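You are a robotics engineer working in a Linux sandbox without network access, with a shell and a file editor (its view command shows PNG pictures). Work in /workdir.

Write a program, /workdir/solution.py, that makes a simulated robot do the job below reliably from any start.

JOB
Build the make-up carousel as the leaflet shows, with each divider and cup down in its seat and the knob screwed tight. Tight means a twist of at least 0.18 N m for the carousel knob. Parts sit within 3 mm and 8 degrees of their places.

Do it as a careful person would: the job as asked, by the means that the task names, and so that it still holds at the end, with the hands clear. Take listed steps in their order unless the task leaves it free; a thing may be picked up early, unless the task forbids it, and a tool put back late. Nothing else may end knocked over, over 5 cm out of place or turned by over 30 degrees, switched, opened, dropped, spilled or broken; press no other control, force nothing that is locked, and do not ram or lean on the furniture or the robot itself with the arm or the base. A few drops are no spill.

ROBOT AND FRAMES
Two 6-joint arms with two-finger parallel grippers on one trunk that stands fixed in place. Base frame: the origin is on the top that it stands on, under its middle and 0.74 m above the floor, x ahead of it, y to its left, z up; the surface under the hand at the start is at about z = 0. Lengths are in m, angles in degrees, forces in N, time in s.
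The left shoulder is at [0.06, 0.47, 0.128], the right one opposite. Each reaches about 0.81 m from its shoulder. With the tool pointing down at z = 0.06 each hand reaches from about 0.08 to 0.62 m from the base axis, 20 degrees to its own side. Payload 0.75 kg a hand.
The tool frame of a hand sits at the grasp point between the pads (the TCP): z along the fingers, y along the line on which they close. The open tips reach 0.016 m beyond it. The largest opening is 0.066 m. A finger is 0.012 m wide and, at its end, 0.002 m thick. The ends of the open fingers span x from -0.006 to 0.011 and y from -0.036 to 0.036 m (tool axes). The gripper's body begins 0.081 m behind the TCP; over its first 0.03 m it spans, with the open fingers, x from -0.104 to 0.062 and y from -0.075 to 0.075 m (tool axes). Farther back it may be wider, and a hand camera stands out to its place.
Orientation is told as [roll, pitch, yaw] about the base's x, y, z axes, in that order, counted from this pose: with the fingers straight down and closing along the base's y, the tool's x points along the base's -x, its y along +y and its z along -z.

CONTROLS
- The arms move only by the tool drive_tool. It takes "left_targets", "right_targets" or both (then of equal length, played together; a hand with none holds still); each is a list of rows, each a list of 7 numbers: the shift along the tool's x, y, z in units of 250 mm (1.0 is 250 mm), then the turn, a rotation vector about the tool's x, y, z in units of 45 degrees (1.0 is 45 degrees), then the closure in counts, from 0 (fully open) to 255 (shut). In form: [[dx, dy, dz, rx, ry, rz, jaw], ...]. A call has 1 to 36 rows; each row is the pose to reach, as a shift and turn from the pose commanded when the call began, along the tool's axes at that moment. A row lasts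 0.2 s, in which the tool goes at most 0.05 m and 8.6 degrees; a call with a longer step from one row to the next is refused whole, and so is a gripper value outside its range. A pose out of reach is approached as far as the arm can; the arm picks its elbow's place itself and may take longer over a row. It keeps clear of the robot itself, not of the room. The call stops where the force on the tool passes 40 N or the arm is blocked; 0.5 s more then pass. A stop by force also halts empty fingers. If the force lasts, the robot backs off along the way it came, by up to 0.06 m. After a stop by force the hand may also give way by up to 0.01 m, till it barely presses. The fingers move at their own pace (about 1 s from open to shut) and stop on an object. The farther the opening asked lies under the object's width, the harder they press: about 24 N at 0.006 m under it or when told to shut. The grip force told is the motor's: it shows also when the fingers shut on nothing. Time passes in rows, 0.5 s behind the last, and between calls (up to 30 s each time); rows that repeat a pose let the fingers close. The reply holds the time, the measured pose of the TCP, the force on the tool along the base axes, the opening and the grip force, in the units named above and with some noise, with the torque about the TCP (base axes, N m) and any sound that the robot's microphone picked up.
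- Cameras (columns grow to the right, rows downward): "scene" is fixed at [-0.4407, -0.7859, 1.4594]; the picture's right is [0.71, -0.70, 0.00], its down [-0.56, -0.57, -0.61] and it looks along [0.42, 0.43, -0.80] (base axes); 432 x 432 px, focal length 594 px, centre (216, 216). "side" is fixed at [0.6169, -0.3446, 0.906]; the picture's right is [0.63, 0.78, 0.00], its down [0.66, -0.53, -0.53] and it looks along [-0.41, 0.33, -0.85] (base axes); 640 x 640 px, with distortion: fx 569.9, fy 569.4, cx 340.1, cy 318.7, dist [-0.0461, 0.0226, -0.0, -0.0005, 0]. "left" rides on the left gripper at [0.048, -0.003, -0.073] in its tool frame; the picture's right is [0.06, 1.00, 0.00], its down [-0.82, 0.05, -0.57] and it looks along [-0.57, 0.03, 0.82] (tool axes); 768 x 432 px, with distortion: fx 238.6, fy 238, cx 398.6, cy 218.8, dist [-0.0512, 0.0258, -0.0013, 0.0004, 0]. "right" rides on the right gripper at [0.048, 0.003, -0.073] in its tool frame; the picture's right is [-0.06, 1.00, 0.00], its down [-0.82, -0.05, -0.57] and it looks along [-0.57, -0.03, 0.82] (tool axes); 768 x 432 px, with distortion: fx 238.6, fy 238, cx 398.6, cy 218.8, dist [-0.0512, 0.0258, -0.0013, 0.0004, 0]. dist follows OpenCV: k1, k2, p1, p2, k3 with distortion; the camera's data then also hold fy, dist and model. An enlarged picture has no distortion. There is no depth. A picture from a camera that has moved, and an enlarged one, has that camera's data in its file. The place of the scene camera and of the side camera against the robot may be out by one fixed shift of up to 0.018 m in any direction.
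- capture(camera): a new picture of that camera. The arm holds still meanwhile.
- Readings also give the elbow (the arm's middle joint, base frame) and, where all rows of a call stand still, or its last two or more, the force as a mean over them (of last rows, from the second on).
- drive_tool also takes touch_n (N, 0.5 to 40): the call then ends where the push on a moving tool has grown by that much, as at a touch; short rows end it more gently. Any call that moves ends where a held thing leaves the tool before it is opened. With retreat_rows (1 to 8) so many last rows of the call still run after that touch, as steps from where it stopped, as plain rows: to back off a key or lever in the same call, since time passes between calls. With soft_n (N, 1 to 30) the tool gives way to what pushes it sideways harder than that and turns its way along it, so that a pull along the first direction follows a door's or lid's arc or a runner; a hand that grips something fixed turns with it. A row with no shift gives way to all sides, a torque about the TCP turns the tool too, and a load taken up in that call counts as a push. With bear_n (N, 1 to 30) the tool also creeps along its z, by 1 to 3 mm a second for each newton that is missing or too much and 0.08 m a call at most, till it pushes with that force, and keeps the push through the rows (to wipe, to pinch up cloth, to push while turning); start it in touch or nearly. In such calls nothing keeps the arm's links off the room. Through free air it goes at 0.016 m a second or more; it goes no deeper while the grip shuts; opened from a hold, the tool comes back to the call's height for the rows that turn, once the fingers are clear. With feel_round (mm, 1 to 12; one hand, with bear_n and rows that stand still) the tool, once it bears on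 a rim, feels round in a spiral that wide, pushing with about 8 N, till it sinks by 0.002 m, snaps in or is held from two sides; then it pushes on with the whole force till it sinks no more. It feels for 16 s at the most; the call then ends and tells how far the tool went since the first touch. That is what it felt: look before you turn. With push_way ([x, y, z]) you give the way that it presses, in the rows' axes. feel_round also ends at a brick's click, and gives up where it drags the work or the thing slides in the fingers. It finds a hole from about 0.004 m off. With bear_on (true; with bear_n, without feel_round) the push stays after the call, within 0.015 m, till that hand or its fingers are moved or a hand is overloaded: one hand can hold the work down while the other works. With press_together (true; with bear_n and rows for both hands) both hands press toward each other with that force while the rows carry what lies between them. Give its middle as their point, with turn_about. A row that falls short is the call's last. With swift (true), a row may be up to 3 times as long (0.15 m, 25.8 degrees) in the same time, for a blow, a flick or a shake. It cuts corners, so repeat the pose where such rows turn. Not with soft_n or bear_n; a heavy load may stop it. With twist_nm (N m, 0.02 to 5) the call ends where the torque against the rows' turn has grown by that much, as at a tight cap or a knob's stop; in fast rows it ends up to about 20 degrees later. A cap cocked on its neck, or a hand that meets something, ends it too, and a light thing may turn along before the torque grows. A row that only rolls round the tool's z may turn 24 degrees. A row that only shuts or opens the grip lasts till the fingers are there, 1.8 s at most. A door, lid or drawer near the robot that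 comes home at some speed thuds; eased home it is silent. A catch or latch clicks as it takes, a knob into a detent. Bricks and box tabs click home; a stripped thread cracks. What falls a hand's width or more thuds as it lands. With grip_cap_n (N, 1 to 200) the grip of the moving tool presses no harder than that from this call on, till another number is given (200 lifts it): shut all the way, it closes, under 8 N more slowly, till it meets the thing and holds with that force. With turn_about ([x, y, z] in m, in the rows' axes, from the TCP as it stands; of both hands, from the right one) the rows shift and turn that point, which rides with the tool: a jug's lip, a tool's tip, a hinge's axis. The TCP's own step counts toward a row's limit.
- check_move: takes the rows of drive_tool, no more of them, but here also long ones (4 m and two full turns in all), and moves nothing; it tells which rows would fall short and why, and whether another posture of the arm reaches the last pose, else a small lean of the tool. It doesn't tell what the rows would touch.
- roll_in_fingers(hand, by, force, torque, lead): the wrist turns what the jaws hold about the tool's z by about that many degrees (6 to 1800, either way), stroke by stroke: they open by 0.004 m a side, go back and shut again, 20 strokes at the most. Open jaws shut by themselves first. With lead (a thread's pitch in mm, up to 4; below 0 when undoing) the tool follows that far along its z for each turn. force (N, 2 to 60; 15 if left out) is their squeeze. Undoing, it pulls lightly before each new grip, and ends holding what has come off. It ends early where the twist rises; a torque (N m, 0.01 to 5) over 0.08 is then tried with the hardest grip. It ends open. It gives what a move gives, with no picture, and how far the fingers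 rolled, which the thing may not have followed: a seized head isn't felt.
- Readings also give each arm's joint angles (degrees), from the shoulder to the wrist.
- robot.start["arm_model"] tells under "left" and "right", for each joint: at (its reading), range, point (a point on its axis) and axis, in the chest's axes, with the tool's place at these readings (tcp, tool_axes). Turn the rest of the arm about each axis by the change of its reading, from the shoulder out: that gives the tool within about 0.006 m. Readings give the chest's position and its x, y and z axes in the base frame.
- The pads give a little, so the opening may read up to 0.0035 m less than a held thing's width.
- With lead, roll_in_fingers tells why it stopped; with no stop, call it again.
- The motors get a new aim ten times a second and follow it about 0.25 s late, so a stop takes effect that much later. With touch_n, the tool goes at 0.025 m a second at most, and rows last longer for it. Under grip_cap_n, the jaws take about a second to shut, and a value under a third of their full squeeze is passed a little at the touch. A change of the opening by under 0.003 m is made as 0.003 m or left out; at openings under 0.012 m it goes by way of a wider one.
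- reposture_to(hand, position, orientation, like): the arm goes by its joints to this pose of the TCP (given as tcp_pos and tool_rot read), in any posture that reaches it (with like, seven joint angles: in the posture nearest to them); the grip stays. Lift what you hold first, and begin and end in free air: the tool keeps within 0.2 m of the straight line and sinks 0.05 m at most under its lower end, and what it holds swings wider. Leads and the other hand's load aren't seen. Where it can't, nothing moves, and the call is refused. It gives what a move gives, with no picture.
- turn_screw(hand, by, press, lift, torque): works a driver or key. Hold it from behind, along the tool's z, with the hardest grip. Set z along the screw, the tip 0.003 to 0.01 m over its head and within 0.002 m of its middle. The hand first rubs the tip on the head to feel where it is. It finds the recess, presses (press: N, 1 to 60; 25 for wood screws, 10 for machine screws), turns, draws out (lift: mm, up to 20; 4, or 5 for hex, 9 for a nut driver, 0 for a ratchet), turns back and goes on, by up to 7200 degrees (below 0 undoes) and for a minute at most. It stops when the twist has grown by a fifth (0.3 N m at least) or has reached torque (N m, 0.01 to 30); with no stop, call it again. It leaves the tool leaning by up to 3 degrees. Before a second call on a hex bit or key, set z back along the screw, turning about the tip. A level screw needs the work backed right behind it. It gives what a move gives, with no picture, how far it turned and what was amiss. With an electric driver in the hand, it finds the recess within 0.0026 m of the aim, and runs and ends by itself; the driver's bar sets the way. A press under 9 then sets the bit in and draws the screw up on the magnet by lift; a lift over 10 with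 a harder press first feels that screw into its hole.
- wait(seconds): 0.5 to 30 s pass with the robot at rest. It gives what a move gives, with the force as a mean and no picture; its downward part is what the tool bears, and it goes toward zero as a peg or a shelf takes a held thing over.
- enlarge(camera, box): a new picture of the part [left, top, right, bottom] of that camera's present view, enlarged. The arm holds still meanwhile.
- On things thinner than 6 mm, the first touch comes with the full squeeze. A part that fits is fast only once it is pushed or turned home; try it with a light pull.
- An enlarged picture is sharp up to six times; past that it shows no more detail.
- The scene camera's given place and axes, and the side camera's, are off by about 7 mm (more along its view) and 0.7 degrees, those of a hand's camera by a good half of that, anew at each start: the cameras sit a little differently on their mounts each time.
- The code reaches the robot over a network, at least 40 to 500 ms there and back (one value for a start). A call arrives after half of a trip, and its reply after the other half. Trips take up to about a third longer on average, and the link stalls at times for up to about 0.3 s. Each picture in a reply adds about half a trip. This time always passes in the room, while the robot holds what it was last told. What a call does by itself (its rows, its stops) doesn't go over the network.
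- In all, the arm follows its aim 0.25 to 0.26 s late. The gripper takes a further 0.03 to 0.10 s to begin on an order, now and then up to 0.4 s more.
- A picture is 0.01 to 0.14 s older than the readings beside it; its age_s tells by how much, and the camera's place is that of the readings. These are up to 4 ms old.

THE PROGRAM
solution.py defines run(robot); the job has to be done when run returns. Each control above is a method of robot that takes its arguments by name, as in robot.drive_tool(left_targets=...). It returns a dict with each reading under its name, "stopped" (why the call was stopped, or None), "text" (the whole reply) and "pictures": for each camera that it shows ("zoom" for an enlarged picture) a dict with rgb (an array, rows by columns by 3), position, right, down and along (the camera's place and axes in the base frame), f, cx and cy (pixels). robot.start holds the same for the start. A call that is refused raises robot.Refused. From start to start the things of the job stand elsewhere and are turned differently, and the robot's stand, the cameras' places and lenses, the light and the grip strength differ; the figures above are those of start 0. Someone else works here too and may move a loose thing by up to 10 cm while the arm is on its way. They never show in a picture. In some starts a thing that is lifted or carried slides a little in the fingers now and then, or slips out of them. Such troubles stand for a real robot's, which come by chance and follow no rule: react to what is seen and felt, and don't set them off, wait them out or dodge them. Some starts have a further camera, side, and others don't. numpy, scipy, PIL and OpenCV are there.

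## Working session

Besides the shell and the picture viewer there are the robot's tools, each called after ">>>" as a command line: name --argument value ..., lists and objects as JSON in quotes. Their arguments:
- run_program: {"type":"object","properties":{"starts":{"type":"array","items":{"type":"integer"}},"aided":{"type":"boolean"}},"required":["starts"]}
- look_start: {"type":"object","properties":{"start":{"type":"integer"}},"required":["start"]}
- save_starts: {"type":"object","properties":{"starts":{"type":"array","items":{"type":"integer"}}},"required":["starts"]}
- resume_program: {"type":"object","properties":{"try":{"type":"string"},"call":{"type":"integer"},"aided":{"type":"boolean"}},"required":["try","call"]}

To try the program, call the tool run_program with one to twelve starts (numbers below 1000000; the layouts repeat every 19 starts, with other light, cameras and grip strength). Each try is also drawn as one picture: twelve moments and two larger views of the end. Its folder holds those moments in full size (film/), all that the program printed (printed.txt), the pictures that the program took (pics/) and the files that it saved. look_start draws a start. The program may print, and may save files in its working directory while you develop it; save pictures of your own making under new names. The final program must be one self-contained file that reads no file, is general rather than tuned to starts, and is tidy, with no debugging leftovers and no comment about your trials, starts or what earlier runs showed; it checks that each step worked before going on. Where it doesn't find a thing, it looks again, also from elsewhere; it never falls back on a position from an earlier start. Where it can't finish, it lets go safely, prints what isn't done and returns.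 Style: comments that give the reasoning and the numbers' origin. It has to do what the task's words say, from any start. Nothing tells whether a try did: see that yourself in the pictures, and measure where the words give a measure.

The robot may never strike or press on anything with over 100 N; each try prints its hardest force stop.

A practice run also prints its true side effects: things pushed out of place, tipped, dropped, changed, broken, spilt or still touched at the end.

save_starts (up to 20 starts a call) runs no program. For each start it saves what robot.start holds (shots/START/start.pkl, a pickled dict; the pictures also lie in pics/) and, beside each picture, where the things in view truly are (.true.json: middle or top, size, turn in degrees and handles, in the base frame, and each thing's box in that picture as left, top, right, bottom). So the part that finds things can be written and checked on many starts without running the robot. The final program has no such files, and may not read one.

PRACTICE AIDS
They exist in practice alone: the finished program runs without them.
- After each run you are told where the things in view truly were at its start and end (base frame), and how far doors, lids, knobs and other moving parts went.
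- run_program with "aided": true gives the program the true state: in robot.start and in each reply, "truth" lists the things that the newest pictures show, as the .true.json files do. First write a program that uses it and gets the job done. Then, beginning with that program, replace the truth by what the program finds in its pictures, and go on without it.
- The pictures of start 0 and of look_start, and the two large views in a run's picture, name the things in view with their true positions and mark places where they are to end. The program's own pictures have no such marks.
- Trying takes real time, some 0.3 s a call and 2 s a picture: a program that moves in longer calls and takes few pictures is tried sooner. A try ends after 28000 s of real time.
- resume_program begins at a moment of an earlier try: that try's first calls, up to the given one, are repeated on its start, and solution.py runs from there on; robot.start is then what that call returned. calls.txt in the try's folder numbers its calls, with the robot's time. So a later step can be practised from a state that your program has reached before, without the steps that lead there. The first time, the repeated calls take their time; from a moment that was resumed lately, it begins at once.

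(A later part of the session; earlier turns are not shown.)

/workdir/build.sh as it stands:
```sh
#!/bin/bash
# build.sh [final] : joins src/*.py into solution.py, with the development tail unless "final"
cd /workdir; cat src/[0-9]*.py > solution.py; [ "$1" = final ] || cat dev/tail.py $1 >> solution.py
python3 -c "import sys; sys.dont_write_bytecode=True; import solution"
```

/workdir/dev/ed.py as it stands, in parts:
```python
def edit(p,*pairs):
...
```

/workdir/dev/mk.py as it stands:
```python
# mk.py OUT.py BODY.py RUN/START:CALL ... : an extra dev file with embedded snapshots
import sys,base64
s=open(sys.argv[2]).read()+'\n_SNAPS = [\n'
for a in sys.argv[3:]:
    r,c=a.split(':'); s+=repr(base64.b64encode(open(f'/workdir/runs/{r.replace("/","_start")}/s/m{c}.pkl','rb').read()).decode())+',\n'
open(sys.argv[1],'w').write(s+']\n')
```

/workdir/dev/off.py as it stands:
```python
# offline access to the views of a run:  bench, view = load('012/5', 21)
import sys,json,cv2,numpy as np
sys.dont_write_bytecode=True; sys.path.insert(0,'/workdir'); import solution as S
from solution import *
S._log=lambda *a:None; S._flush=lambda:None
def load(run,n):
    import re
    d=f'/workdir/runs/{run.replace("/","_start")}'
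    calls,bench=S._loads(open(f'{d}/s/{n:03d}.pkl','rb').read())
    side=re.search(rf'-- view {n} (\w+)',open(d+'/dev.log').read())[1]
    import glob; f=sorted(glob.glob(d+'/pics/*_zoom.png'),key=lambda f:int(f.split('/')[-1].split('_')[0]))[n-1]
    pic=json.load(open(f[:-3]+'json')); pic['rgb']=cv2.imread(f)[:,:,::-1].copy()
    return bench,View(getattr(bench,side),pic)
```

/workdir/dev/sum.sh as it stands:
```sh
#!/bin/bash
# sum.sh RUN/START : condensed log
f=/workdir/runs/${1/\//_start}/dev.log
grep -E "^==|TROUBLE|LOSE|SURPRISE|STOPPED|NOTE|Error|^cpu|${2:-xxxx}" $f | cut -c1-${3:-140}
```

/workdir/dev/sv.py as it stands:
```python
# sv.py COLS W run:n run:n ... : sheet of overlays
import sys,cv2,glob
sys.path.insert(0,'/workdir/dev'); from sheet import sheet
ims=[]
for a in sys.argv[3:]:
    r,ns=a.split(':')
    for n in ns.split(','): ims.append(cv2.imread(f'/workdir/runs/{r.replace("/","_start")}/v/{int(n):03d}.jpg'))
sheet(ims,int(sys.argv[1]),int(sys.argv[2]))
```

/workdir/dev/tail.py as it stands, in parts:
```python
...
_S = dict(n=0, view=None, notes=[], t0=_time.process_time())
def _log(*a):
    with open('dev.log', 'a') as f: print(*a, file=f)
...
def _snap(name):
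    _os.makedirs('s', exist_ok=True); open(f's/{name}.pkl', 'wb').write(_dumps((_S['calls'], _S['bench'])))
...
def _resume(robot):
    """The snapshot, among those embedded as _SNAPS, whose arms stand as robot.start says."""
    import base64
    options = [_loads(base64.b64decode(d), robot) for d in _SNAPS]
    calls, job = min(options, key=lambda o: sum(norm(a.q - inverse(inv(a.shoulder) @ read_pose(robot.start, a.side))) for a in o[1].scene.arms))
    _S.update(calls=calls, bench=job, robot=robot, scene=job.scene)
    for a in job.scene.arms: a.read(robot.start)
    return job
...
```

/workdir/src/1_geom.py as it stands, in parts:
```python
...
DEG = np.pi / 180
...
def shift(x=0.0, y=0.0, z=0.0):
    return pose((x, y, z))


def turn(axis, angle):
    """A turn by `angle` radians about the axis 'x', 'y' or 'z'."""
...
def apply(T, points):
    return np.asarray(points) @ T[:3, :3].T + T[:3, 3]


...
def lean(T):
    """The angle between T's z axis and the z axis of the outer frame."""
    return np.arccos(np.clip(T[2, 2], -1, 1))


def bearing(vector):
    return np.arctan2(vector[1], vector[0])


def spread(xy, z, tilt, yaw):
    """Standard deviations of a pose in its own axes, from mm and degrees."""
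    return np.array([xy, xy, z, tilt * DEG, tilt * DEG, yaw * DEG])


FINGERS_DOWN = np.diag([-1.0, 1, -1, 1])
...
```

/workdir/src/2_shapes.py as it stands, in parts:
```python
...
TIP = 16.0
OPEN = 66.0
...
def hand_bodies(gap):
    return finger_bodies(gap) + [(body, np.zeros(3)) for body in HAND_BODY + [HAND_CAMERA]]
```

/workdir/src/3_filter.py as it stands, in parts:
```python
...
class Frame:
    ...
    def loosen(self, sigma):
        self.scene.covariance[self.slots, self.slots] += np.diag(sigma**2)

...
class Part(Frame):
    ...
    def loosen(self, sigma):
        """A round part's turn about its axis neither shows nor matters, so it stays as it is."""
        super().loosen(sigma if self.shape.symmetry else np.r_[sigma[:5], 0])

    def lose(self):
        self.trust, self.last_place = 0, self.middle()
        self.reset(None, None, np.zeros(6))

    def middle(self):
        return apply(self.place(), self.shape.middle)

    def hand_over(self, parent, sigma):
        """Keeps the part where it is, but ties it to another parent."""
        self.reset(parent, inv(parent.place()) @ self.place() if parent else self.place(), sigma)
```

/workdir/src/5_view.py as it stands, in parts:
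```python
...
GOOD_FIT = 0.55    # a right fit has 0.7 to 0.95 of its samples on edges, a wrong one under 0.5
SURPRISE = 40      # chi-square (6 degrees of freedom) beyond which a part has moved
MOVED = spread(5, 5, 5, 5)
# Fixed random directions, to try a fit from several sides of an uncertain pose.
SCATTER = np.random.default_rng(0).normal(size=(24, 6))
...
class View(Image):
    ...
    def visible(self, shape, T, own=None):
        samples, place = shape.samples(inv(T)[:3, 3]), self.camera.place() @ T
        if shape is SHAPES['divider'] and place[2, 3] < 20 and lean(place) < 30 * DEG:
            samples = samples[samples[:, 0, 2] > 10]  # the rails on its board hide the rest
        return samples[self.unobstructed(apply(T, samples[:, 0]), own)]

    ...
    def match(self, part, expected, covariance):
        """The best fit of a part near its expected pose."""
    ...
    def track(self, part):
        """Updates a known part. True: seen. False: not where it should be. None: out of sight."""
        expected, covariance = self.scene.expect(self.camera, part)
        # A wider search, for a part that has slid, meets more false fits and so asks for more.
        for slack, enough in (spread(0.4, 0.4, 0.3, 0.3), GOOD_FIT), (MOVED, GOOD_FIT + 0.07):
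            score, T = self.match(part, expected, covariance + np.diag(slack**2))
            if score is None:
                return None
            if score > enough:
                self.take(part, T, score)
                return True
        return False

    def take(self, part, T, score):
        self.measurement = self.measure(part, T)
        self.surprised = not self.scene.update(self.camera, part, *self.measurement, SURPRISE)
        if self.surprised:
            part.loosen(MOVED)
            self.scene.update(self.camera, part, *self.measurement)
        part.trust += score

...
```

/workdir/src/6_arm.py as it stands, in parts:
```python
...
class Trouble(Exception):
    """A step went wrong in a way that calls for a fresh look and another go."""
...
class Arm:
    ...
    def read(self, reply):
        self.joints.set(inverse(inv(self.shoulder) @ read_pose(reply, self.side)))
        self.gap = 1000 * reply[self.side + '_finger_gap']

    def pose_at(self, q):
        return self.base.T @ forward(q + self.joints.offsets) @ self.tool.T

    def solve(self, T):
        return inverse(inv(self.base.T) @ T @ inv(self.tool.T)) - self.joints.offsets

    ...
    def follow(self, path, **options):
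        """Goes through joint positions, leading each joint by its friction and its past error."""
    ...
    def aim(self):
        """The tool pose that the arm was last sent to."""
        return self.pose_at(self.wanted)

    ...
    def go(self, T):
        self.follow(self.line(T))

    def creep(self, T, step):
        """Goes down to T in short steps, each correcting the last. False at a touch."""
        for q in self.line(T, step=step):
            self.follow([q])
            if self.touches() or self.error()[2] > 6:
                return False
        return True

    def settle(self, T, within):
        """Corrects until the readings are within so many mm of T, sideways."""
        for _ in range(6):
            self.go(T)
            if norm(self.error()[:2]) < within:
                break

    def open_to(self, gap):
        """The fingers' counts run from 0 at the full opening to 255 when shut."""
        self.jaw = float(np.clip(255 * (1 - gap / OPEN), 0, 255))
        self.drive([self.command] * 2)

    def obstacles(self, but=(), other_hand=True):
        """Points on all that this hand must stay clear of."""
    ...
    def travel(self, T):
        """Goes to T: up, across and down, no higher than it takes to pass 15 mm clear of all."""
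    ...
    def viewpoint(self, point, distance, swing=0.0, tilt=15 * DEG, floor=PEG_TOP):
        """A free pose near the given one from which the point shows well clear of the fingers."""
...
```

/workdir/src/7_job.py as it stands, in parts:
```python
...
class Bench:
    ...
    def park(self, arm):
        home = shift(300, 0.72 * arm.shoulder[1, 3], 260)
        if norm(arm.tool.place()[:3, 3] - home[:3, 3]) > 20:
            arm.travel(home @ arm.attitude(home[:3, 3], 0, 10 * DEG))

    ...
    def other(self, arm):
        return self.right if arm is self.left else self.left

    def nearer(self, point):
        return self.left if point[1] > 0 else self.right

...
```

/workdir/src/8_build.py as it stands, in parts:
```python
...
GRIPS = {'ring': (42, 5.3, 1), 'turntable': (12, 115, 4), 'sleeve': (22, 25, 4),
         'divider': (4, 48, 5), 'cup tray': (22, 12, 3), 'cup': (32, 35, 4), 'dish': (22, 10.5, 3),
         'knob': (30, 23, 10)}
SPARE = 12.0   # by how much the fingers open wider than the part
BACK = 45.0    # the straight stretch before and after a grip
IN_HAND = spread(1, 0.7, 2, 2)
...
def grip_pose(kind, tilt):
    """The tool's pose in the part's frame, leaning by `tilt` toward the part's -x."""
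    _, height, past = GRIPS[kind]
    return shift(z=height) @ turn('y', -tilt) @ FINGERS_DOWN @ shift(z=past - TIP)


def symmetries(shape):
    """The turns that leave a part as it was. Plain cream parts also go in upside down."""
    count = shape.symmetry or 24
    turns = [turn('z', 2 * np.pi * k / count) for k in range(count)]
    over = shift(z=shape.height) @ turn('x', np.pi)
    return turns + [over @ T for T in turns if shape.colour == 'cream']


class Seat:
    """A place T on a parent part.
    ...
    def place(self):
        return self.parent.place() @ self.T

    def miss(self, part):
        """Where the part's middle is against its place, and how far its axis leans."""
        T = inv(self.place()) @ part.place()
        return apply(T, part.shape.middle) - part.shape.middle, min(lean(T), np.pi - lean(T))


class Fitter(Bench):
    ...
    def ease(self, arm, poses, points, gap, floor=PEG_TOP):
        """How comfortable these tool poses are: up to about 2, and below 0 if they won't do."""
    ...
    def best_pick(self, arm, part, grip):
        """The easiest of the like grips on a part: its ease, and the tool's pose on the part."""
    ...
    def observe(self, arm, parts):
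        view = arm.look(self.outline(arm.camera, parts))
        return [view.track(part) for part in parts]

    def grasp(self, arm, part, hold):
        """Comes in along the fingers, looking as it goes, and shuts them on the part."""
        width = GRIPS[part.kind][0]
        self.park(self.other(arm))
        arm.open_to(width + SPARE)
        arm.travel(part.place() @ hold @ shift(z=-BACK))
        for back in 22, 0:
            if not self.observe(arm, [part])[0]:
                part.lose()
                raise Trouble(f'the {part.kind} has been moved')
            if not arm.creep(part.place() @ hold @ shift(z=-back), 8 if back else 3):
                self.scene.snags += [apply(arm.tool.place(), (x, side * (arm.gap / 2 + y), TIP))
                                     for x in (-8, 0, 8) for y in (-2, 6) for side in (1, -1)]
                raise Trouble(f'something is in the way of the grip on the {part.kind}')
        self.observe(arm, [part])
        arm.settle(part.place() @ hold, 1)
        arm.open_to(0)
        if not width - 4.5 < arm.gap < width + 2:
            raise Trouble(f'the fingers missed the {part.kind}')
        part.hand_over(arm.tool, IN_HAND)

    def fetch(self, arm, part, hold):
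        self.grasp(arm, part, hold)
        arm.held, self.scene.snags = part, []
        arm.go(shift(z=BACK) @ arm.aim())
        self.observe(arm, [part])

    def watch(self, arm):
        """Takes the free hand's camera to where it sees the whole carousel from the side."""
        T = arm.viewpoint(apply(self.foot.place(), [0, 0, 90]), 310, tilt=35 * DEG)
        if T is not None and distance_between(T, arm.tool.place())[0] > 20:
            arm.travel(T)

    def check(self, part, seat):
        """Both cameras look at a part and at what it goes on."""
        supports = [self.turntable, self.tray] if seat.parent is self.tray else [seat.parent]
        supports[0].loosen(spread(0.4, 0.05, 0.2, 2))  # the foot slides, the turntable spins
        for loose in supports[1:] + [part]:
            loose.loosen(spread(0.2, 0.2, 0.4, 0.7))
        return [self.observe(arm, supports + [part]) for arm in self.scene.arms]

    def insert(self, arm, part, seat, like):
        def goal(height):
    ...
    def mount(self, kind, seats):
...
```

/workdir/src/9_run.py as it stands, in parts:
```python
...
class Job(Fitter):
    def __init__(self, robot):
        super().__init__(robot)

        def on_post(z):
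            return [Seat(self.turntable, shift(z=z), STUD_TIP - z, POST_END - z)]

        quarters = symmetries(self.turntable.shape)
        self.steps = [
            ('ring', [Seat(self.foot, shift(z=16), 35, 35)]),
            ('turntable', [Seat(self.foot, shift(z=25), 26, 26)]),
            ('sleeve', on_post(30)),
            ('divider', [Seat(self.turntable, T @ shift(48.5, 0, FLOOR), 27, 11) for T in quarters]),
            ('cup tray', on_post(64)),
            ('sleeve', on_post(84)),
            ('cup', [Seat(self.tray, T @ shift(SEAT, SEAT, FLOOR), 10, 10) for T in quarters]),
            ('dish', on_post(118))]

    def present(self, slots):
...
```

```bash
cd /workdir; cat > /tmp/e.py <<'EOF'
import sys; sys.path.insert(0,'/workdir/dev'); from ed import edit
edit('src/5_view.py',
 ("""        # A wider search, for a part that has slid, meets more false fits and so asks for more.
        for slack, enough in (spread(0.4, 0.4, 0.3, 0.3), GOOD_FIT), (MOVED, GOOD_FIT + 0.07):
""","""        # A wider search, for a part that has slid, meets more false fits and so asks for more.
        # For a held part it is left to the camera on that hand, which sees it close up.
        searches = [(spread(0.4, 0.4, 0.3, 0.3), GOOD_FIT), (MOVED, GOOD_FIT + 0.07)]
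        elsewhere = any(arm.held is part for arm in self.scene.arms if arm is not self.arm)
        for slack, enough in searches[:1 if elsewhere else 2]:
"""))
edit('src/8_build.py',
 (("    def grasp(self","    def fetch("),'''    def approach(self, arm, part, hold, others=()):
        """Brings the open fingers in along their length, looking as they go."""
        arm.open_to(GRIPS[part.kind][0] + SPARE)
        arm.travel(part.place() @ hold @ shift(z=-BACK))
        for back in 22, 0:
            if not any(self.observe(arm, [*others, part])):
                part.lose()
                raise Trouble(f'the {part.kind} has been moved')
            if not arm.creep(part.place() @ hold @ shift(z=-back), 8 if back else 3):
                self.scene.snags += [apply(arm.tool.place(), (x, side * (arm.gap / 2 + y), TIP))
                                     for x in (-8, 0, 8) for y in (-2, 6) for side in (1, -1)]
                raise Trouble(f'something is in the way of the grip on the {part.kind}')
        self.observe(arm, [*others, part])
        arm.settle(part.place() @ hold, 1)

    def shut_on(self, arm, part):
        """The pads give, so the opening reads up to 3.5 mm less than the part's width."""
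        arm.open_to(0)
        if not -4.5 < arm.gap - GRIPS[part.kind][0] < 2:
            raise Trouble(f'the fingers missed the {part.kind}')

    def grasp(self, arm, part, hold):
        self.park(self.other(arm))
        self.approach(arm, part, hold)
        self.shut_on(arm, part)
        part.hand_over(arm.tool, IN_HAND)

'''),
 ("""        T = arm.viewpoint(apply(self.foot.place(), [0, 0, 90]), 310, tilt=35 * DEG)
""","""        if arm.jaw:
            arm.open_to(OPEN)
        T = arm.viewpoint(apply(self.foot.place(), [0, 0, 100]), 310, tilt=35 * DEG)
"""),
 ("""        supports = [self.turntable, self.tray] if seat.parent is self.tray else [seat.parent]
""","""        supports = [seat.parent]
        if seat.parent not in (self.foot, self.turntable):
            supports.insert(0, self.turntable)
"""),
 ("""for arm in self.scene.arms]

    def insert""","""
                for arm in sorted(self.scene.arms, key=lambda arm: arm.held is not part)]

    def insert"""),
)
edit('src/9_run.py',
 ("""            ('dish', on_post(118))]
""","""            ('dish', on_post(118)),
            ('knob', [Seat(self.kit['dish'][0], shift(z=22), 6, 6)])]
"""))
EOF
python3 /tmp/e.py; sed -i 's/supports + \[part\]) $/supports + [part])/' src/8_build.py
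cat > dev/x_knob.py <<'EOF'
def _run(robot):
    job = _resume(robot); knob, dish = job.kit['knob'][0], job.kit['dish'][0]
    seat = Seat(dish, shift(z=22), 6, 6)
    job.mount('knob', [seat]); _log('miss', seat.miss(knob))
    arm = job.nearer(knob.middle()); holder = job.other(arm)
    job.park(arm)
    upright = dish.place() @ shift(z=22) 
    sweep = [apply(upright @ turn('z', a * 30 * DEG) @ grip_pose('knob', 0), body.corners + off) for a in range(12) for body, off in hand_bodies(42)]
    points = np.vstack([holder.obstacles(other_hand=False)] + sweep)
    options = []
    for divider, tilt in itertools.product(job.kit['divider'], (70, 60, 50, 40)):
        for like in symmetries(divider.shape):
            hold = like @ shift(x=-20, z=29) @ turn('y', -tilt * DEG) @ FINGERS_DOWN @ shift(z=-TIP)
            T = divider.place() @ hold
            options.append((job.ease(holder, [T, T @ shift(z=-BACK)], points, 16), tilt, divider, hold))
    _log([(round(o[0], 2), o[1]) for o in options if o[0] > -1])
    e, tilt, divider, hold = max(options, key=lambda o: o[0])
    job.approach(holder, divider, hold, [job.turntable]); job.shut_on(holder, divider)
    e, hold = job.best_pick(arm, knob, grip_pose('knob', 0)); _log('ease', e)
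    job.approach(arm, knob, hold, [dish])
    job.seat = seat; _snap(f"m{_S['calls']}"); _log('== ready', _S['calls'])
    for k in range(6):
        r = robot.roll_in_fingers(hand=arm.side, by=540, lead=1.0, torque=0.25)
        for a in job.scene.arms: a.read(r)
        _log('ROLL', {x: r[x] for x in r if x in ('time', 'stopped', 'fingers rolled', 'strokes') or 'force' in x or 'moment' in x or 'tcp' in x or 'joint ang' in x})
        knob.loosen(spread(0.3, 2, 0.5, 0)); job.turntable.loosen(spread(1, .1, .2, 3)); _log(job.observe(arm, [dish, knob]), seat.miss(knob), bearing(job.turntable.place()[:, 0]) / DEG)
        if r['stopped']: break
EOF
python3 dev/mk.py dev/x.py dev/x_knob.py 020/21:1019; ./build.sh dev/x.py; sed -n '/def check/,/def insert/p' src/8_build.py
```

```text
    def check(self, part, seat):
        """Both cameras look at a part and at what it goes on."""
        supports = [seat.parent]
        if seat.parent not in (self.foot, self.turntable):
            supports.insert(0, self.turntable)
        supports[0].loosen(spread(0.4, 0.05, 0.2, 2))  # the foot slides, the turntable spins
        for loose in supports[1:] + [part]:
            loose.loosen(spread(0.2, 0.2, 0.4, 0.7))
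        return [self.observe(arm, supports + [part])
                for arm in sorted(self.scene.arms, key=lambda arm: arm.held is not part)]

    def insert(self, arm, part, seat, like):
```

>>> resume_program --try "020_start21" --call 1019

```text
start 21: the program ran to its end; ended at 1777 s after 99 calls; force stops 0; side effects: mc fin4 is still touched; picture: runs/023_start21/film.png
truly, at the start (base frame, m): carousel foot middle [0.252, 0.037, 0.026], turned -83.0 degrees; glide ring middle [0.192, 0.165, 0.011], turned -90.0 degrees; turntable tray middle [0.347, 0.265, 0.079], turned -90.0 degrees; carousel divider middle [0.192, 0.375, 0.035], turned 0.0 degrees; carousel divider middle [0.192, 0.325, 0.035], turned 0.0 degrees; carousel divider middle [0.192, 0.275, 0.035], turned 0.0 degrees; carousel divider middle [0.192, 0.225, 0.035], turned 0.0 degrees; carousel sleeve middle [0.194, -0.071, 0.023], turned 76.0 degrees; cup tray middle [0.358, -0.257, 0.016], turned -90.0 degrees; brush cup middle [0.206, -0.117, 0.029], turned -172.0 degrees; brush cup middle [0.218, -0.177, 0.029], turned 13.0 degrees; brush cup middle [0.18, -0.239, 0.029], turned -90.0 degrees; brush cup middle [0.085, -0.304, 0.023], turned -105.0 degrees; carousel sleeve middle [0.236, -0.264, 0.023], turned -77.0 degrees; ring dish middle [0.408, -0.023, 0.008], turned -5.0 degrees; carousel knob middle [0.406, -0.148, 0.022], turned -32.0 degrees
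truly, at the end (base frame, m): carousel foot middle [0.252, 0.036, 0.026], turned -83.0 degrees; turntable tray middle [0.252, 0.036, 0.098], turned -87.0 degrees; carousel divider middle [0.246, 0.083, 0.057], turned -87.0 degrees; carousel divider middle [0.299, 0.039, 0.057], turned -176.0 degrees; carousel divider middle [0.204, 0.033, 0.057], turned 4.0 degrees; carousel divider middle [0.255, -0.011, 0.059], turned 94.0 degrees; carousel sleeve middle [0.252, 0.036, 0.072], turned -176.0 degrees; cup tray middle [0.252, 0.036, 0.099], turned 4.0 degrees; brush cup middle [0.29, 0.003, 0.115], turned -137.0 degrees; brush cup middle [0.219, -0.001, 0.115], turned 18.0 degrees; brush cup middle [0.285, 0.073, 0.115], turned -86.0 degrees; brush cup middle [0.214, 0.069, 0.115], turned 19.0 degrees; carousel sleeve middle [0.252, 0.036, 0.126], turned 4.0 degrees; ring dish middle [0.252, 0.036, 0.151], turned 3.0 degrees; carousel knob middle [0.252, 0.036, 0.179], turned 58.0 degrees; cup board middle [0.292, -0.205, 0.009], turned -90.0 degrees
```

```bash
cd /workdir; dev/sum.sh 023/21 "ROLL|CHECK|jaw|^miss|^ease|^\[" 520; tail -32 runs/023_start21/dev.log | cut -c1-200 | grep -v PART
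```

```text
== mount knob call 1019
== fetch knob right [ 411. -151.   22.] tilt 20 q [ 49.  30.  98. -30.  32.  60.]
   jaw 1021 right 42.0 -> 42.0 grip 0.0
   SURPRISE knob
   jaw 1041 right 0.0 -> 28.0 grip 20.7
== insert knob in hand [-0.14  0.55 -1.79  0.3  -0.1  -0.24]
   jaw 1045 left 66.0 -> 65.8 grip 0.1
   CHECK [[True, True, True], [True, True, True]] miss [ 0.79 -3.63 28.97 -0.24 -0.57  0.01]
   CHECK [[True, True, True], [True, True, True]] miss [ 0.7  -0.   13.62  0.11 -0.32  0.16]
   CHECK [[None, True, True], [True, True, True]] miss [-0.36 -0.36 -0.33  0.   -0.02  0.37]
   CHECK [[None, True, True], [True, True, True]] miss [-0.23 -0.11 -0.47  0.3  -0.22  0.14]
   jaw 1074 right 42.0 -> 42.0 grip 0.1
   CHECK [[True, True, True], [None, True, True]] miss [-0.28 -0.29 -0.4  -0.05  0.04  0.14]
miss (array([-0.27, -0.27, -0.4 ]), np.float64(0.0012152724411836039))
[(np.float64(0.57), 70), (np.float64(0.98), 60), (np.float64(1.08), 50)]
   jaw 1079 right 16.0 -> 16.0 grip 0.1
   jaw 1099 right 0.0 -> 3.1 grip 21.2
ease 1.6140059733058736
   jaw 1100 left 42.0 -> 41.8 grip 0.0
== ready 1116
   STOPPED 1117 the force on the tool changed by as much as was asked; the commanded pose is now the measured one
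   NOTE 1117 {'fingers rolled': 321.0, 'strokes': 4}
ROLL {'stopped': 'the force on the tool changed by as much as was asked; the commanded pose is now the measured one', 'time': 1776.7, 'left_tcp_pos': [0.2466, 0.0375, 0.2192], 'left_force': [1.6, -3.5, 0.3], 'left_moment': [0.09, 0.1, -0.03], 'left_gripper_force': 0.1, 'left_joint angles': [64.2, 22.1, 0.0, 61.4, 5.8, 95.1, -175.0], 'right_tcp_pos': [0.2688, -0.0506, 0.0697], 'right_force': [-0.7, -1.0, -0.7], 'right_moment': [0.0, -0.07, -0.19], 'right_gripper_force': 21.2, 'right_joint angles': [50.0, 14.0, 0.0, 
[True, True] (array([-0.4 , -0.24, -1.31]), np.float64(0.003383026729125567)) 97.47573246216895
cpu 8
   move 1114 left n=1 at [254.   32.4 193.9] err [-0.36 -0.16  0.82] F [3.7, -7.2, 2.2] gap 41.8 
-- view 20 left f=638 call 1115 cpu 8
   match dish 0.70 n=182 d [-0.07  0.04 -0.04 -0.2  -0.03 -0.01] sd [0.45 0.45 0.5  0.35 0.35 0.39]
   match knob 0.85 n=102 d [-0.01 -0.19  0.12 -0.19 -0.02  0.  ] sd [0.43 0.44 0.49 0.38 0.38 0.37]
   move 1116 left n=1 at [254.1  32.5 193.8] err [-0.22 -0.11  0.73] F [1.4, -3.0, -0.2] gap 41.8 
== ready 1116
   STOPPED 1117 the force on the tool changed by as much as was asked; the commanded pose is now the measured one
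   NOTE 1117 {'fingers rolled': 321.0, 'strokes': 4}
ROLL {'stopped': 'the force on the tool changed by as much as was asked; the commanded pose is now the measured one', 'time': 1776.7, 'left_tcp_pos': [0.2466, 0.0375, 0.2192], 'left_force': [1.6, -3.5
-- view 21 left f=659 call 1118 cpu 8
   match dish 0.69 n=188 d [-0.15  0.38  0.06  0.22  0.29  3.46] sd [1.22 1.22 0.53 0.41 0.41 3.02]
   match knob 0.83 n=101 d [ 0.14  0.09 -0.81  0.51 -0.04  0.01] sd [0.54 0.55 2.07 0.65 0.65 0.65]
[True, True] (array([-0.4 , -0.24, -1.31]), np.float64(0.003383026729125567)) 97.47573246216895
left off [-1.3   0.57  0.12  5.15  1.   -7.05] mount [ 1.52  3.57 -3.07  0.32  0.09  0.05] sd [0.34 0.22 0.2 ] base [ 5.19 -8.58  0.77  0.51 -0.73 -0.01]
right off [ 1.18 -0.44 -0.09 -3.66  0.07  0.64] mount [ 0.84 -0.16  4.81 -0.01  0.14  0.06] sd [0.34 0.15 0.17] base [ 2.38 -0.65 -0.29 -0.47  0.28  0.01]
cpu 8
```

View /workdir/runs/023_start21/film.png

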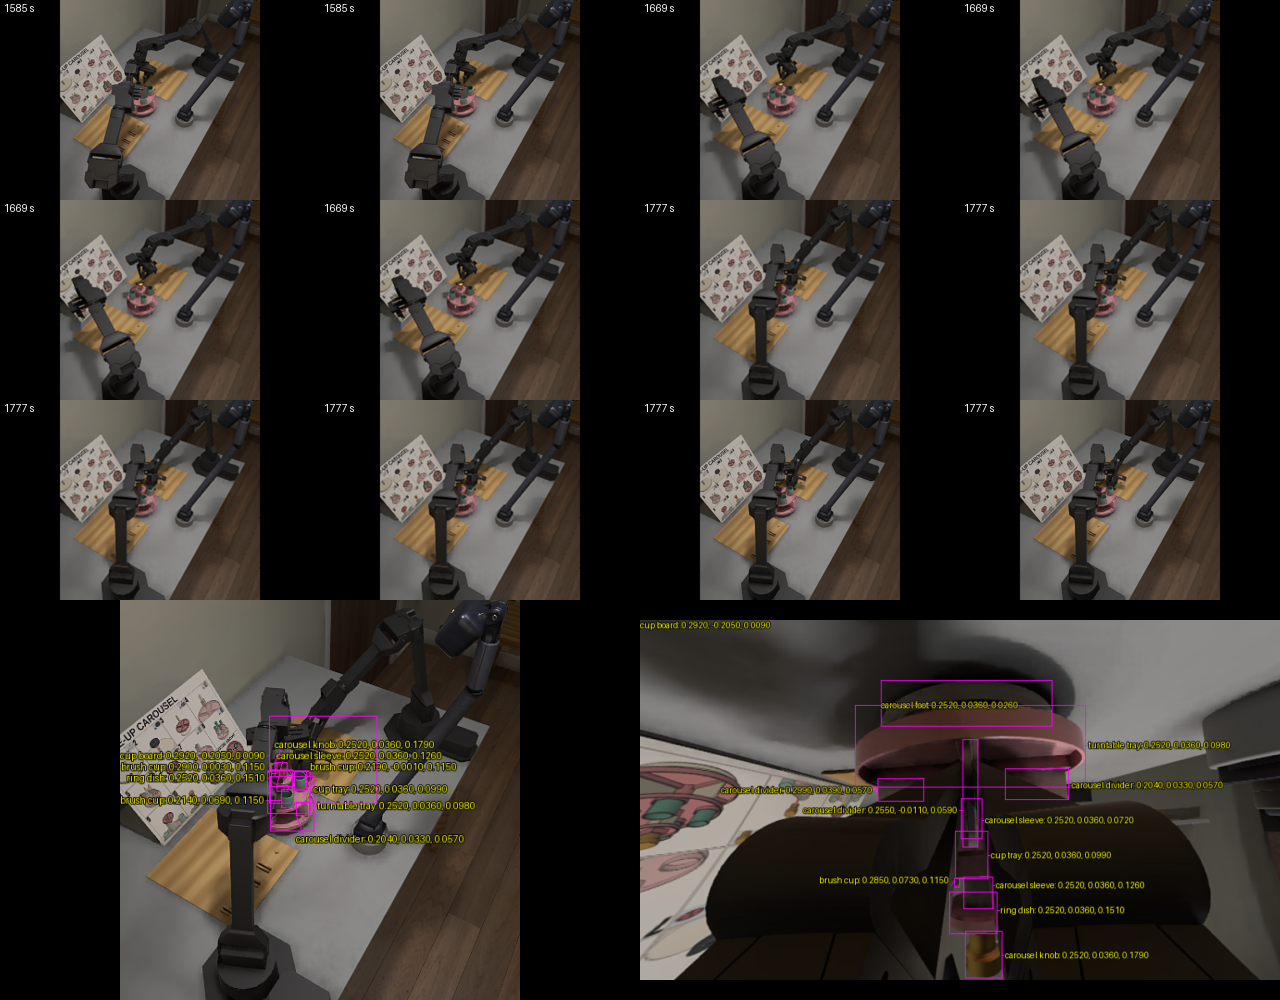

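```bash
cd /workdir; python3 - <<'EOF'
s=open('dev/x_knob.py').read()
s=s[:s.index("    for k in range(6):")]+'''    def rolled(angle):
        q = arm.solve(knob.place() @ grip_pose('knob', 0)); q[5] = angle; return q
    for k in range(10):
        arm.follow([rolled(-150 * DEG)])
        knob.loosen(spread(0.3, 1, 0.3, 0)); job.turntable.loosen(spread(.5, .1, .2, 2))
        _log('SEEN', job.observe(arm, [dish, knob]), seat.miss(knob), bearing(job.turntable.place()[:, 0]) / DEG)
        arm.settle(arm.pose_at(rolled(-150 * DEG)), 0.5)
        job.shut_on(arm, knob)
        start = arm.aim(); stop = False
        for a in np.arange(50, 301, 50):
            try: arm.follow([arm.solve(start @ turn('z', b * DEG) @ shift(z=b / 360)) for b in np.linspace(a - 50, a, 13)[1:]], twist_nm=0.25)
            except Trouble: stop = True
            r = arm.reply; _log('TURN', k, a, round(arm.q[5] / DEG, 1), round(arm.wanted[5] / DEG, 1), r[arm.side + '_moment'], r[arm.side + '_force'], r[holder.side + '_moment'], r[holder.side + '_force'], arm.gap, r['stopped'])
            if stop: break
        arm.open_to(42)
        if stop and seat.miss(knob)[0][2] < -4.5: break
    knob.loosen(spread(0.3, 1, 0.3, 0)); _log('SEEN', job.observe(arm, [dish, knob]), seat.miss(knob))
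    arm.go(arm.aim() @ shift(z=-BACK)); holder.open_to(16); holder.go(holder.aim() @ shift(z=-BACK))
'''
open('dev/x_knob.py','w').write(s)
EOF
python3 dev/mk.py dev/x.py dev/x_knob.py 020/21:1019; ./build.sh dev/x.py
```

```text
(no output)
```

>>> resume_program --try "020_start21" --call 1019

```text
start 21: the program ran to its end; ended at 1604 s after 5 calls; force stops 0; side effects: none; picture: runs/024_start21/film.png
truly, at the start (base frame, m): carousel foot middle [0.252, 0.037, 0.026], turned -83.0 degrees; glide ring middle [0.192, 0.165, 0.011], turned -90.0 degrees; turntable tray middle [0.347, 0.265, 0.079], turned -90.0 degrees; carousel divider middle [0.192, 0.375, 0.035], turned 0.0 degrees; carousel divider middle [0.192, 0.325, 0.035], turned 0.0 degrees; carousel divider middle [0.192, 0.275, 0.035], turned 0.0 degrees; carousel divider middle [0.192, 0.225, 0.035], turned 0.0 degrees; carousel sleeve middle [0.194, -0.071, 0.023], turned 76.0 degrees; cup tray middle [0.358, -0.257, 0.016], turned -90.0 degrees; brush cup middle [0.206, -0.117, 0.029], turned -172.0 degrees; brush cup middle [0.218, -0.177, 0.029], turned 13.0 degrees; brush cup middle [0.18, -0.239, 0.029], turned -90.0 degrees; brush cup middle [0.085, -0.304, 0.023], turned -105.0 degrees; carousel sleeve middle [0.236, -0.264, 0.023], turned -77.0 degrees; ring dish middle [0.408, -0.023, 0.008], turned -5.0 degrees; carousel knob middle [0.406, -0.148, 0.022], turned -32.0 degrees
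truly, at the end (base frame, m): carousel foot middle [0.252, 0.036, 0.026], turned -83.0 degrees; turntable tray middle [0.252, 0.036, 0.098], turned -86.0 degrees; carousel divider middle [0.247, 0.084, 0.057], turned -86.0 degrees; carousel divider middle [0.205, 0.033, 0.057], turned 5.0 degrees; carousel divider middle [0.256, -0.011, 0.057], turned 94.0 degrees; cup tray middle [0.253, 0.036, 0.099], turned 4.0 degrees; brush cup middle [0.29, 0.004, 0.115], turned -137.0 degrees; brush cup middle [0.219, -0.001, 0.115], turned 18.0 degrees; brush cup middle [0.285, 0.074, 0.115], turned -86.0 degrees; brush cup middle [0.215, 0.069, 0.115], turned 20.0 degrees; carousel sleeve middle [0.253, 0.036, 0.126], turned 4.0 degrees; ring dish middle [0.253, 0.037, 0.151], turned 4.0 degrees; carousel knob middle [0.406, -0.148, 0.022], turned -32.0 degrees; cup board middle [0.292, -0.205, 0.009], turned -90.0 degrees; turntable board middle [0.292, 0.265, 0.009], turned -90.0 degrees; carousel leaflet middle [0.563, 0.095, 0.133], turned -90.0 degrees
```

```bash
cd /workdir; dev/sum.sh 024/21 "TURN|SEEN|jaw" 190 | tail -90
```

```text
== mount knob call 1019
== fetch knob right [ 411. -151.   22.] tilt 20 q [ 49.  30.  98. -30.  32.  60.]
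   jaw 1021 right 42.0 -> 42.0 grip 0.1
   LOSE knob [ 411. -151.   22.]
!! TROUBLE the knob has been moved
cpu 1
```

```bash
cd /workdir; head -14 runs/024_start21/dev.log | cut -c1-220; head -24 runs/023_start21/dev.log | cut -c1-220; rm -f pics/o.png; python3 dev/sv.py 2 640 024/21:1 023/21:1,2,3
```

```text
== mount knob call 1019
== fetch knob right [ 411. -151.   22.] tilt 20 q [ 49.  30.  98. -30.  32.  60.]
   move 1020 left n=20 at [301.5 338.2 258.1] err [ 1.51 -0.16 -1.95] F [-2.4, 0.3, -2.7] gap 16.1 
   jaw 1021 right 42.0 -> 42.0 grip 0.1
   move 1023 right n=41 at [ 385.5 -157.5   75.3] err [ 0.04 -1.04  1.8 ] F [1.0, 1.8, 2.7] gap 42.0 
-- view 1 right f=1013 call 1024 cpu 1
   match knob 0.50 n=117 d [ 0.68  0.16 -0.35  0.08  0.33  0.02] sd [0.63 0.61 1.12 0.69 0.75 0.4 ]
   match knob 0.61 n=122 d [ 4.42  0.72  0.56  0.89 -6.76  2.92] sd [5.02 5.02 5.11 5.04 5.05 5.01]
   LOSE knob [ 411. -151.   22.]
!! TROUBLE the knob has been moved
Traceback (most recent call last):
  File "solution.py", line 1667, in run
    try: _run(_Rec(robot))
         ~~~~^^^^^^^^^^^^^
== mount knob call 1019
== fetch knob right [ 411. -151.   22.] tilt 20 q [ 49.  30.  98. -30.  32.  60.]
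   move 1020 left n=20 at [301.4 337.8 258. ] err [ 1.36 -0.57 -2.01] F [-3.0, 0.4, -3.3] gap 16.1 
   jaw 1021 right 42.0 -> 42.0 grip 0.0
   move 1023 right n=41 at [ 386.8 -158.    75.4] err [ 1.32 -1.56  1.91] F [1.6, 0.3, 3.1] gap 42.0 
-- view 1 right f=997 call 1024 cpu 1
   match knob 0.53 n=115 d [ 1.06 -0.57 -0.26 -1.1   0.05  0.02] sd [0.63 0.61 1.12 0.69 0.75 0.4 ]
   match knob 0.83 n=123 d [ 4.77  0.5   0.36  1.45 -9.06 -0.69] sd [5.02 5.02 5.11 5.04 5.05 5.01]
   SURPRISE knob
   move 1025 right n=1 at [ 387.2 -156.9   67.5] err [-1.85 -0.98 -1.4 ] F [-4.5, -4.7, -0.2] gap 42.0 
   move 1026 right n=1 at [ 390.6 -155.6   63.4] err [-1.85 -0.51 -0.9 ] F [-3.7, -4.2, 0.5] gap 42.0 
   move 1027 right n=1 at [ 395.3 -154.5   59.3] err [-0.66 -0.28 -0.34] F [-5.1, -4.7, -0.8] gap 42.0 
   move 1028 right n=1 at [ 398.7 -153.1   55. ] err [-0.62  0.19 -0.11] F [-5.1, -5.5, 0.1] gap 42.0 
-- view 2 right f=911 call 1029 cpu 1
   match knob 0.81 n=121 d [-0.32  0.38 -0.22 -0.14 -0.   -0.  ] sd [0.74 0.54 0.85 0.49 0.48 0.4 ]
   move 1030 right n=1 at [ 401.2 -152.2   52.8] err [1.01 0.82 0.27] F [-4.6, -4.7, 0.2] gap 42.0 
   move 1031 right n=1 at [ 402.  -152.5   51.2] err [0.83 0.35 1.35] F [-3.1, -3.7, 1.2] gap 42.0 
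   move 1032 right n=1 at [ 402.8 -151.4   48.3] err [0.72 1.22 1.01] F [-3.4, -2.8, 2.3] gap 42.0 
   move 1033 right n=1 at [ 405.  -150.8   46. ] err [1.99 1.64 1.31] F [-0.4, 0.3, 2.4] gap 42.0 
   move 1034 right n=1 at [ 405.1 -150.8   44.1] err [1.08 1.42 1.99] F [0.3, 0.4, 2.8] gap 42.0 
   move 1035 right n=1 at [ 405.6 -151.2   41.1] err [0.69 0.89 1.57] F [1.1, 0.6, 3.0] gap 42.0 
   move 1036 right n=1 at [ 405.7 -153.    36.6] err [-0.22 -1.1  -0.34] F [-1.5, -2.6, 0.5] gap 42.0 
   move 1037 right n=1 at [ 405.3 -153.5   31.7] err [-1.53 -1.87 -2.64] F [-3.5, -5.0, 1.0] gap 42.0 
-- view 3 right f=795 call 1038 cpu 1
```

View /workdir/pics/o.png

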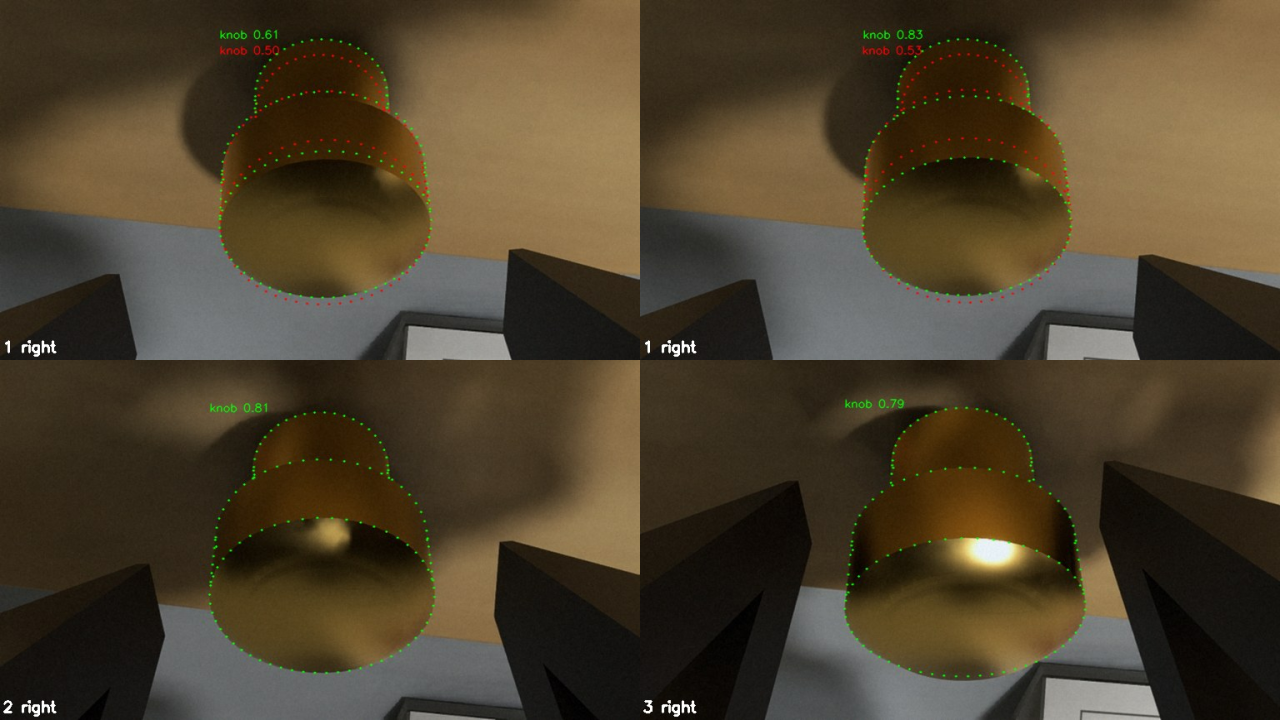

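```bash
cd /workdir; cat > /tmp/e.py <<'EOF'
import sys; sys.path.insert(0,'/workdir/dev'); from ed import edit
edit('src/5_view.py',
 (("        # A wider search, for a part","    def take("),'''        score, T = self.match(part, expected, covariance + np.diag(SHAPE_SLACK**2))
        if score is None:
            return None
        # A middling fit may be partly on the wrong edges, or the part has slid. A wider search
        # meets more false fits, the more so with few samples, and has to be clearly better. For a
        # held part it is left to the camera on that hand, which sees it close up.
        if score < SURE_FIT and part.parent not in (arm.tool for arm in self.scene.arms
                                                    if arm is not self.arm):
            wide = 0, expected
            for _ in range(2):
                again = self.match(part, wide[1], covariance + np.diag(MOVED**2))
                wide = again if (again[0] or 0) > wide[0] else wide
            samples = len(self.visible(part.shape, wide[1], part))
            if wide[0] > max(score, GOOD_FIT) + 0.05 + 3 / (samples + 1):
                score, T = wide
        if score > GOOD_FIT:
            self.take(part, T, score)
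        return score > GOOD_FIT

'''),
 ("SURPRISE = 40 ","SURE_FIT = 0.68\nSURPRISE = 40 "),
 ("MOVED = spread(5, 5, 5, 5)\n","SHAPE_SLACK, MOVED = spread(0.4, 0.4, 0.3, 0.3), spread(5, 5, 5, 5)\n"))
EOF
python3 /tmp/e.py; ./build.sh dev/x.py; cat > /tmp/t.py <<'EOF'
import sys; sys.path.insert(0,'/workdir/dev')
from off import *
S._log=print
for run in '024/21','023/21':
    b,v=load(run,1); print(v.track(b.kit['knob'][0]), lean(b.kit['knob'][0].place())/DEG)
EOF
python3 /tmp/t.py
```

```text
-- view 1 right f=455 call None cpu 0
   match knob 0.27 n=117 d [ 1.36 -0.41 -2.25  0.06 -0.4   0.03] sd [0.63 0.61 1.12 0.69 0.75 0.4 ]
   match knob 0.39 n=119 d [-11.54   6.85   3.97  -2.62   1.94  -0.07] sd [5.02 5.02 5.11 5.04 5.05 5.01]
   match knob 0.40 n=120 d [-0.12 -0.15  0.   -0.44  0.35 -0.08] sd [5.02 5.02 5.11 5.04 5.05 5.01]
False 9.193275096315777
-- view 2 right f=455 call None cpu 0
   match knob 0.30 n=117 d [ 0.68  0.35 -0.68 -0.13 -0.04  0.02] sd [0.63 0.61 1.12 0.69 0.75 0.4 ]
   match knob 0.40 n=120 d [-12.73   7.98   4.37  -2.14   2.07  -0.22] sd [5.02 5.02 5.11 5.04 5.05 5.01]
   match knob 0.41 n=120 d [-0.09 -0.18  0.03 -0.5   0.43  0.3 ] sd [5.02 5.02 5.11 5.04 5.05 5.01]
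False 9.193275096315777
```

```bash
cd /workdir; ls runs/024_start21/pics | sort -n | tail -5; ls runs/024_start21/pics | wc -l; python3 - <<'EOF'
import sys; sys.path.insert(0,'/workdir/dev'); from ed import edit
edit('dev/off.py',("split('_')[0]))[n-1]","split('_')[0]))[n-1-open(d+'/dev.log').read().count('-- view ')]"))
EOF
python3 /tmp/t.py
```

```text
1080_zoom.json
1080_zoom.png
1085_zoom.json
1085_zoom.png
4
-- view 1 right f=1013 call None cpu 0
   match knob 0.50 n=117 d [ 0.68  0.16 -0.35  0.08  0.33  0.02] sd [0.63 0.61 1.12 0.69 0.75 0.4 ]
   match knob 0.61 n=122 d [ 4.42  0.72  0.56  0.89 -6.76  2.92] sd [5.02 5.02 5.11 5.04 5.05 5.01]
   match knob 0.85 n=124 d [-0.01 -0.01 -0.34  0.29 -2.27  0.75] sd [5.02 5.02 5.11 5.04 5.05 5.01]
   SURPRISE knob
True 0.20764469734490734
-- view 2 right f=997 call None cpu 0
   match knob 0.53 n=115 d [ 1.06 -0.57 -0.26 -1.1   0.05  0.02] sd [0.63 0.61 1.12 0.69 0.75 0.4 ]
   match knob 0.83 n=123 d [ 4.77  0.5   0.36  1.45 -9.06 -0.69] sd [5.02 5.02 5.11 5.04 5.05 5.01]
   match knob 0.83 n=123 d [-0.03 -0.02 -0.02 -0.04  0.02 -0.  ] sd [5.02 5.02 5.11 5.04 5.05 5.01]
   SURPRISE knob
True 0.10679958378043004
```

>>> resume_program --try "020_start21" --call 1019

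```text
start 21: the program ran to its end; ended at 2060 s after 219 calls; force stops 0; side effects: none; picture: runs/025_start21/film.png
truly, at the start (base frame, m): carousel foot middle [0.252, 0.037, 0.026], turned -83.0 degrees; glide ring middle [0.192, 0.165, 0.011], turned -90.0 degrees; turntable tray middle [0.347, 0.265, 0.079], turned -90.0 degrees; carousel divider middle [0.192, 0.375, 0.035], turned 0.0 degrees; carousel divider middle [0.192, 0.325, 0.035], turned 0.0 degrees; carousel divider middle [0.192, 0.275, 0.035], turned 0.0 degrees; carousel divider middle [0.192, 0.225, 0.035], turned 0.0 degrees; carousel sleeve middle [0.194, -0.071, 0.023], turned 76.0 degrees; cup tray middle [0.358, -0.257, 0.016], turned -90.0 degrees; brush cup middle [0.206, -0.117, 0.029], turned -172.0 degrees; brush cup middle [0.218, -0.177, 0.029], turned 13.0 degrees; brush cup middle [0.18, -0.239, 0.029], turned -90.0 degrees; brush cup middle [0.085, -0.304, 0.023], turned -105.0 degrees; carousel sleeve middle [0.236, -0.264, 0.023], turned -77.0 degrees; ring dish middle [0.408, -0.023, 0.008], turned -5.0 degrees; carousel knob middle [0.406, -0.148, 0.022], turned -32.0 degrees
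truly, at the end (base frame, m): carousel foot middle [0.253, 0.038, 0.026], turned -84.0 degrees; turntable tray middle [0.253, 0.038, 0.098], turned -87.0 degrees; carousel divider middle [0.248, 0.085, 0.057], turned -87.0 degrees; carousel divider middle [0.301, 0.04, 0.057], turned -177.0 degrees; carousel divider middle [0.206, 0.036, 0.057], turned 3.0 degrees; carousel divider middle [0.255, -0.01, 0.057], turned 93.0 degrees; carousel sleeve middle [0.253, 0.038, 0.072], turned -178.0 degrees; cup tray middle [0.253, 0.038, 0.099], turned 2.0 degrees; brush cup middle [0.29, 0.004, 0.115], turned -139.0 degrees; brush cup middle [0.219, 0.001, 0.115], turned 16.0 degrees; brush cup middle [0.287, 0.074, 0.115], turned -88.0 degrees; brush cup middle [0.216, 0.071, 0.115], turned 18.0 degrees; carousel sleeve middle [0.253, 0.038, 0.126], turned 2.0 degrees; ring dish middle [0.253, 0.038, 0.151], turned 2.0 degrees; carousel knob middle [0.253, 0.038, 0.174], turned -7.0 degrees; cup board middle [0.292, -0.205, 0.009], turned -90.0 degrees
```

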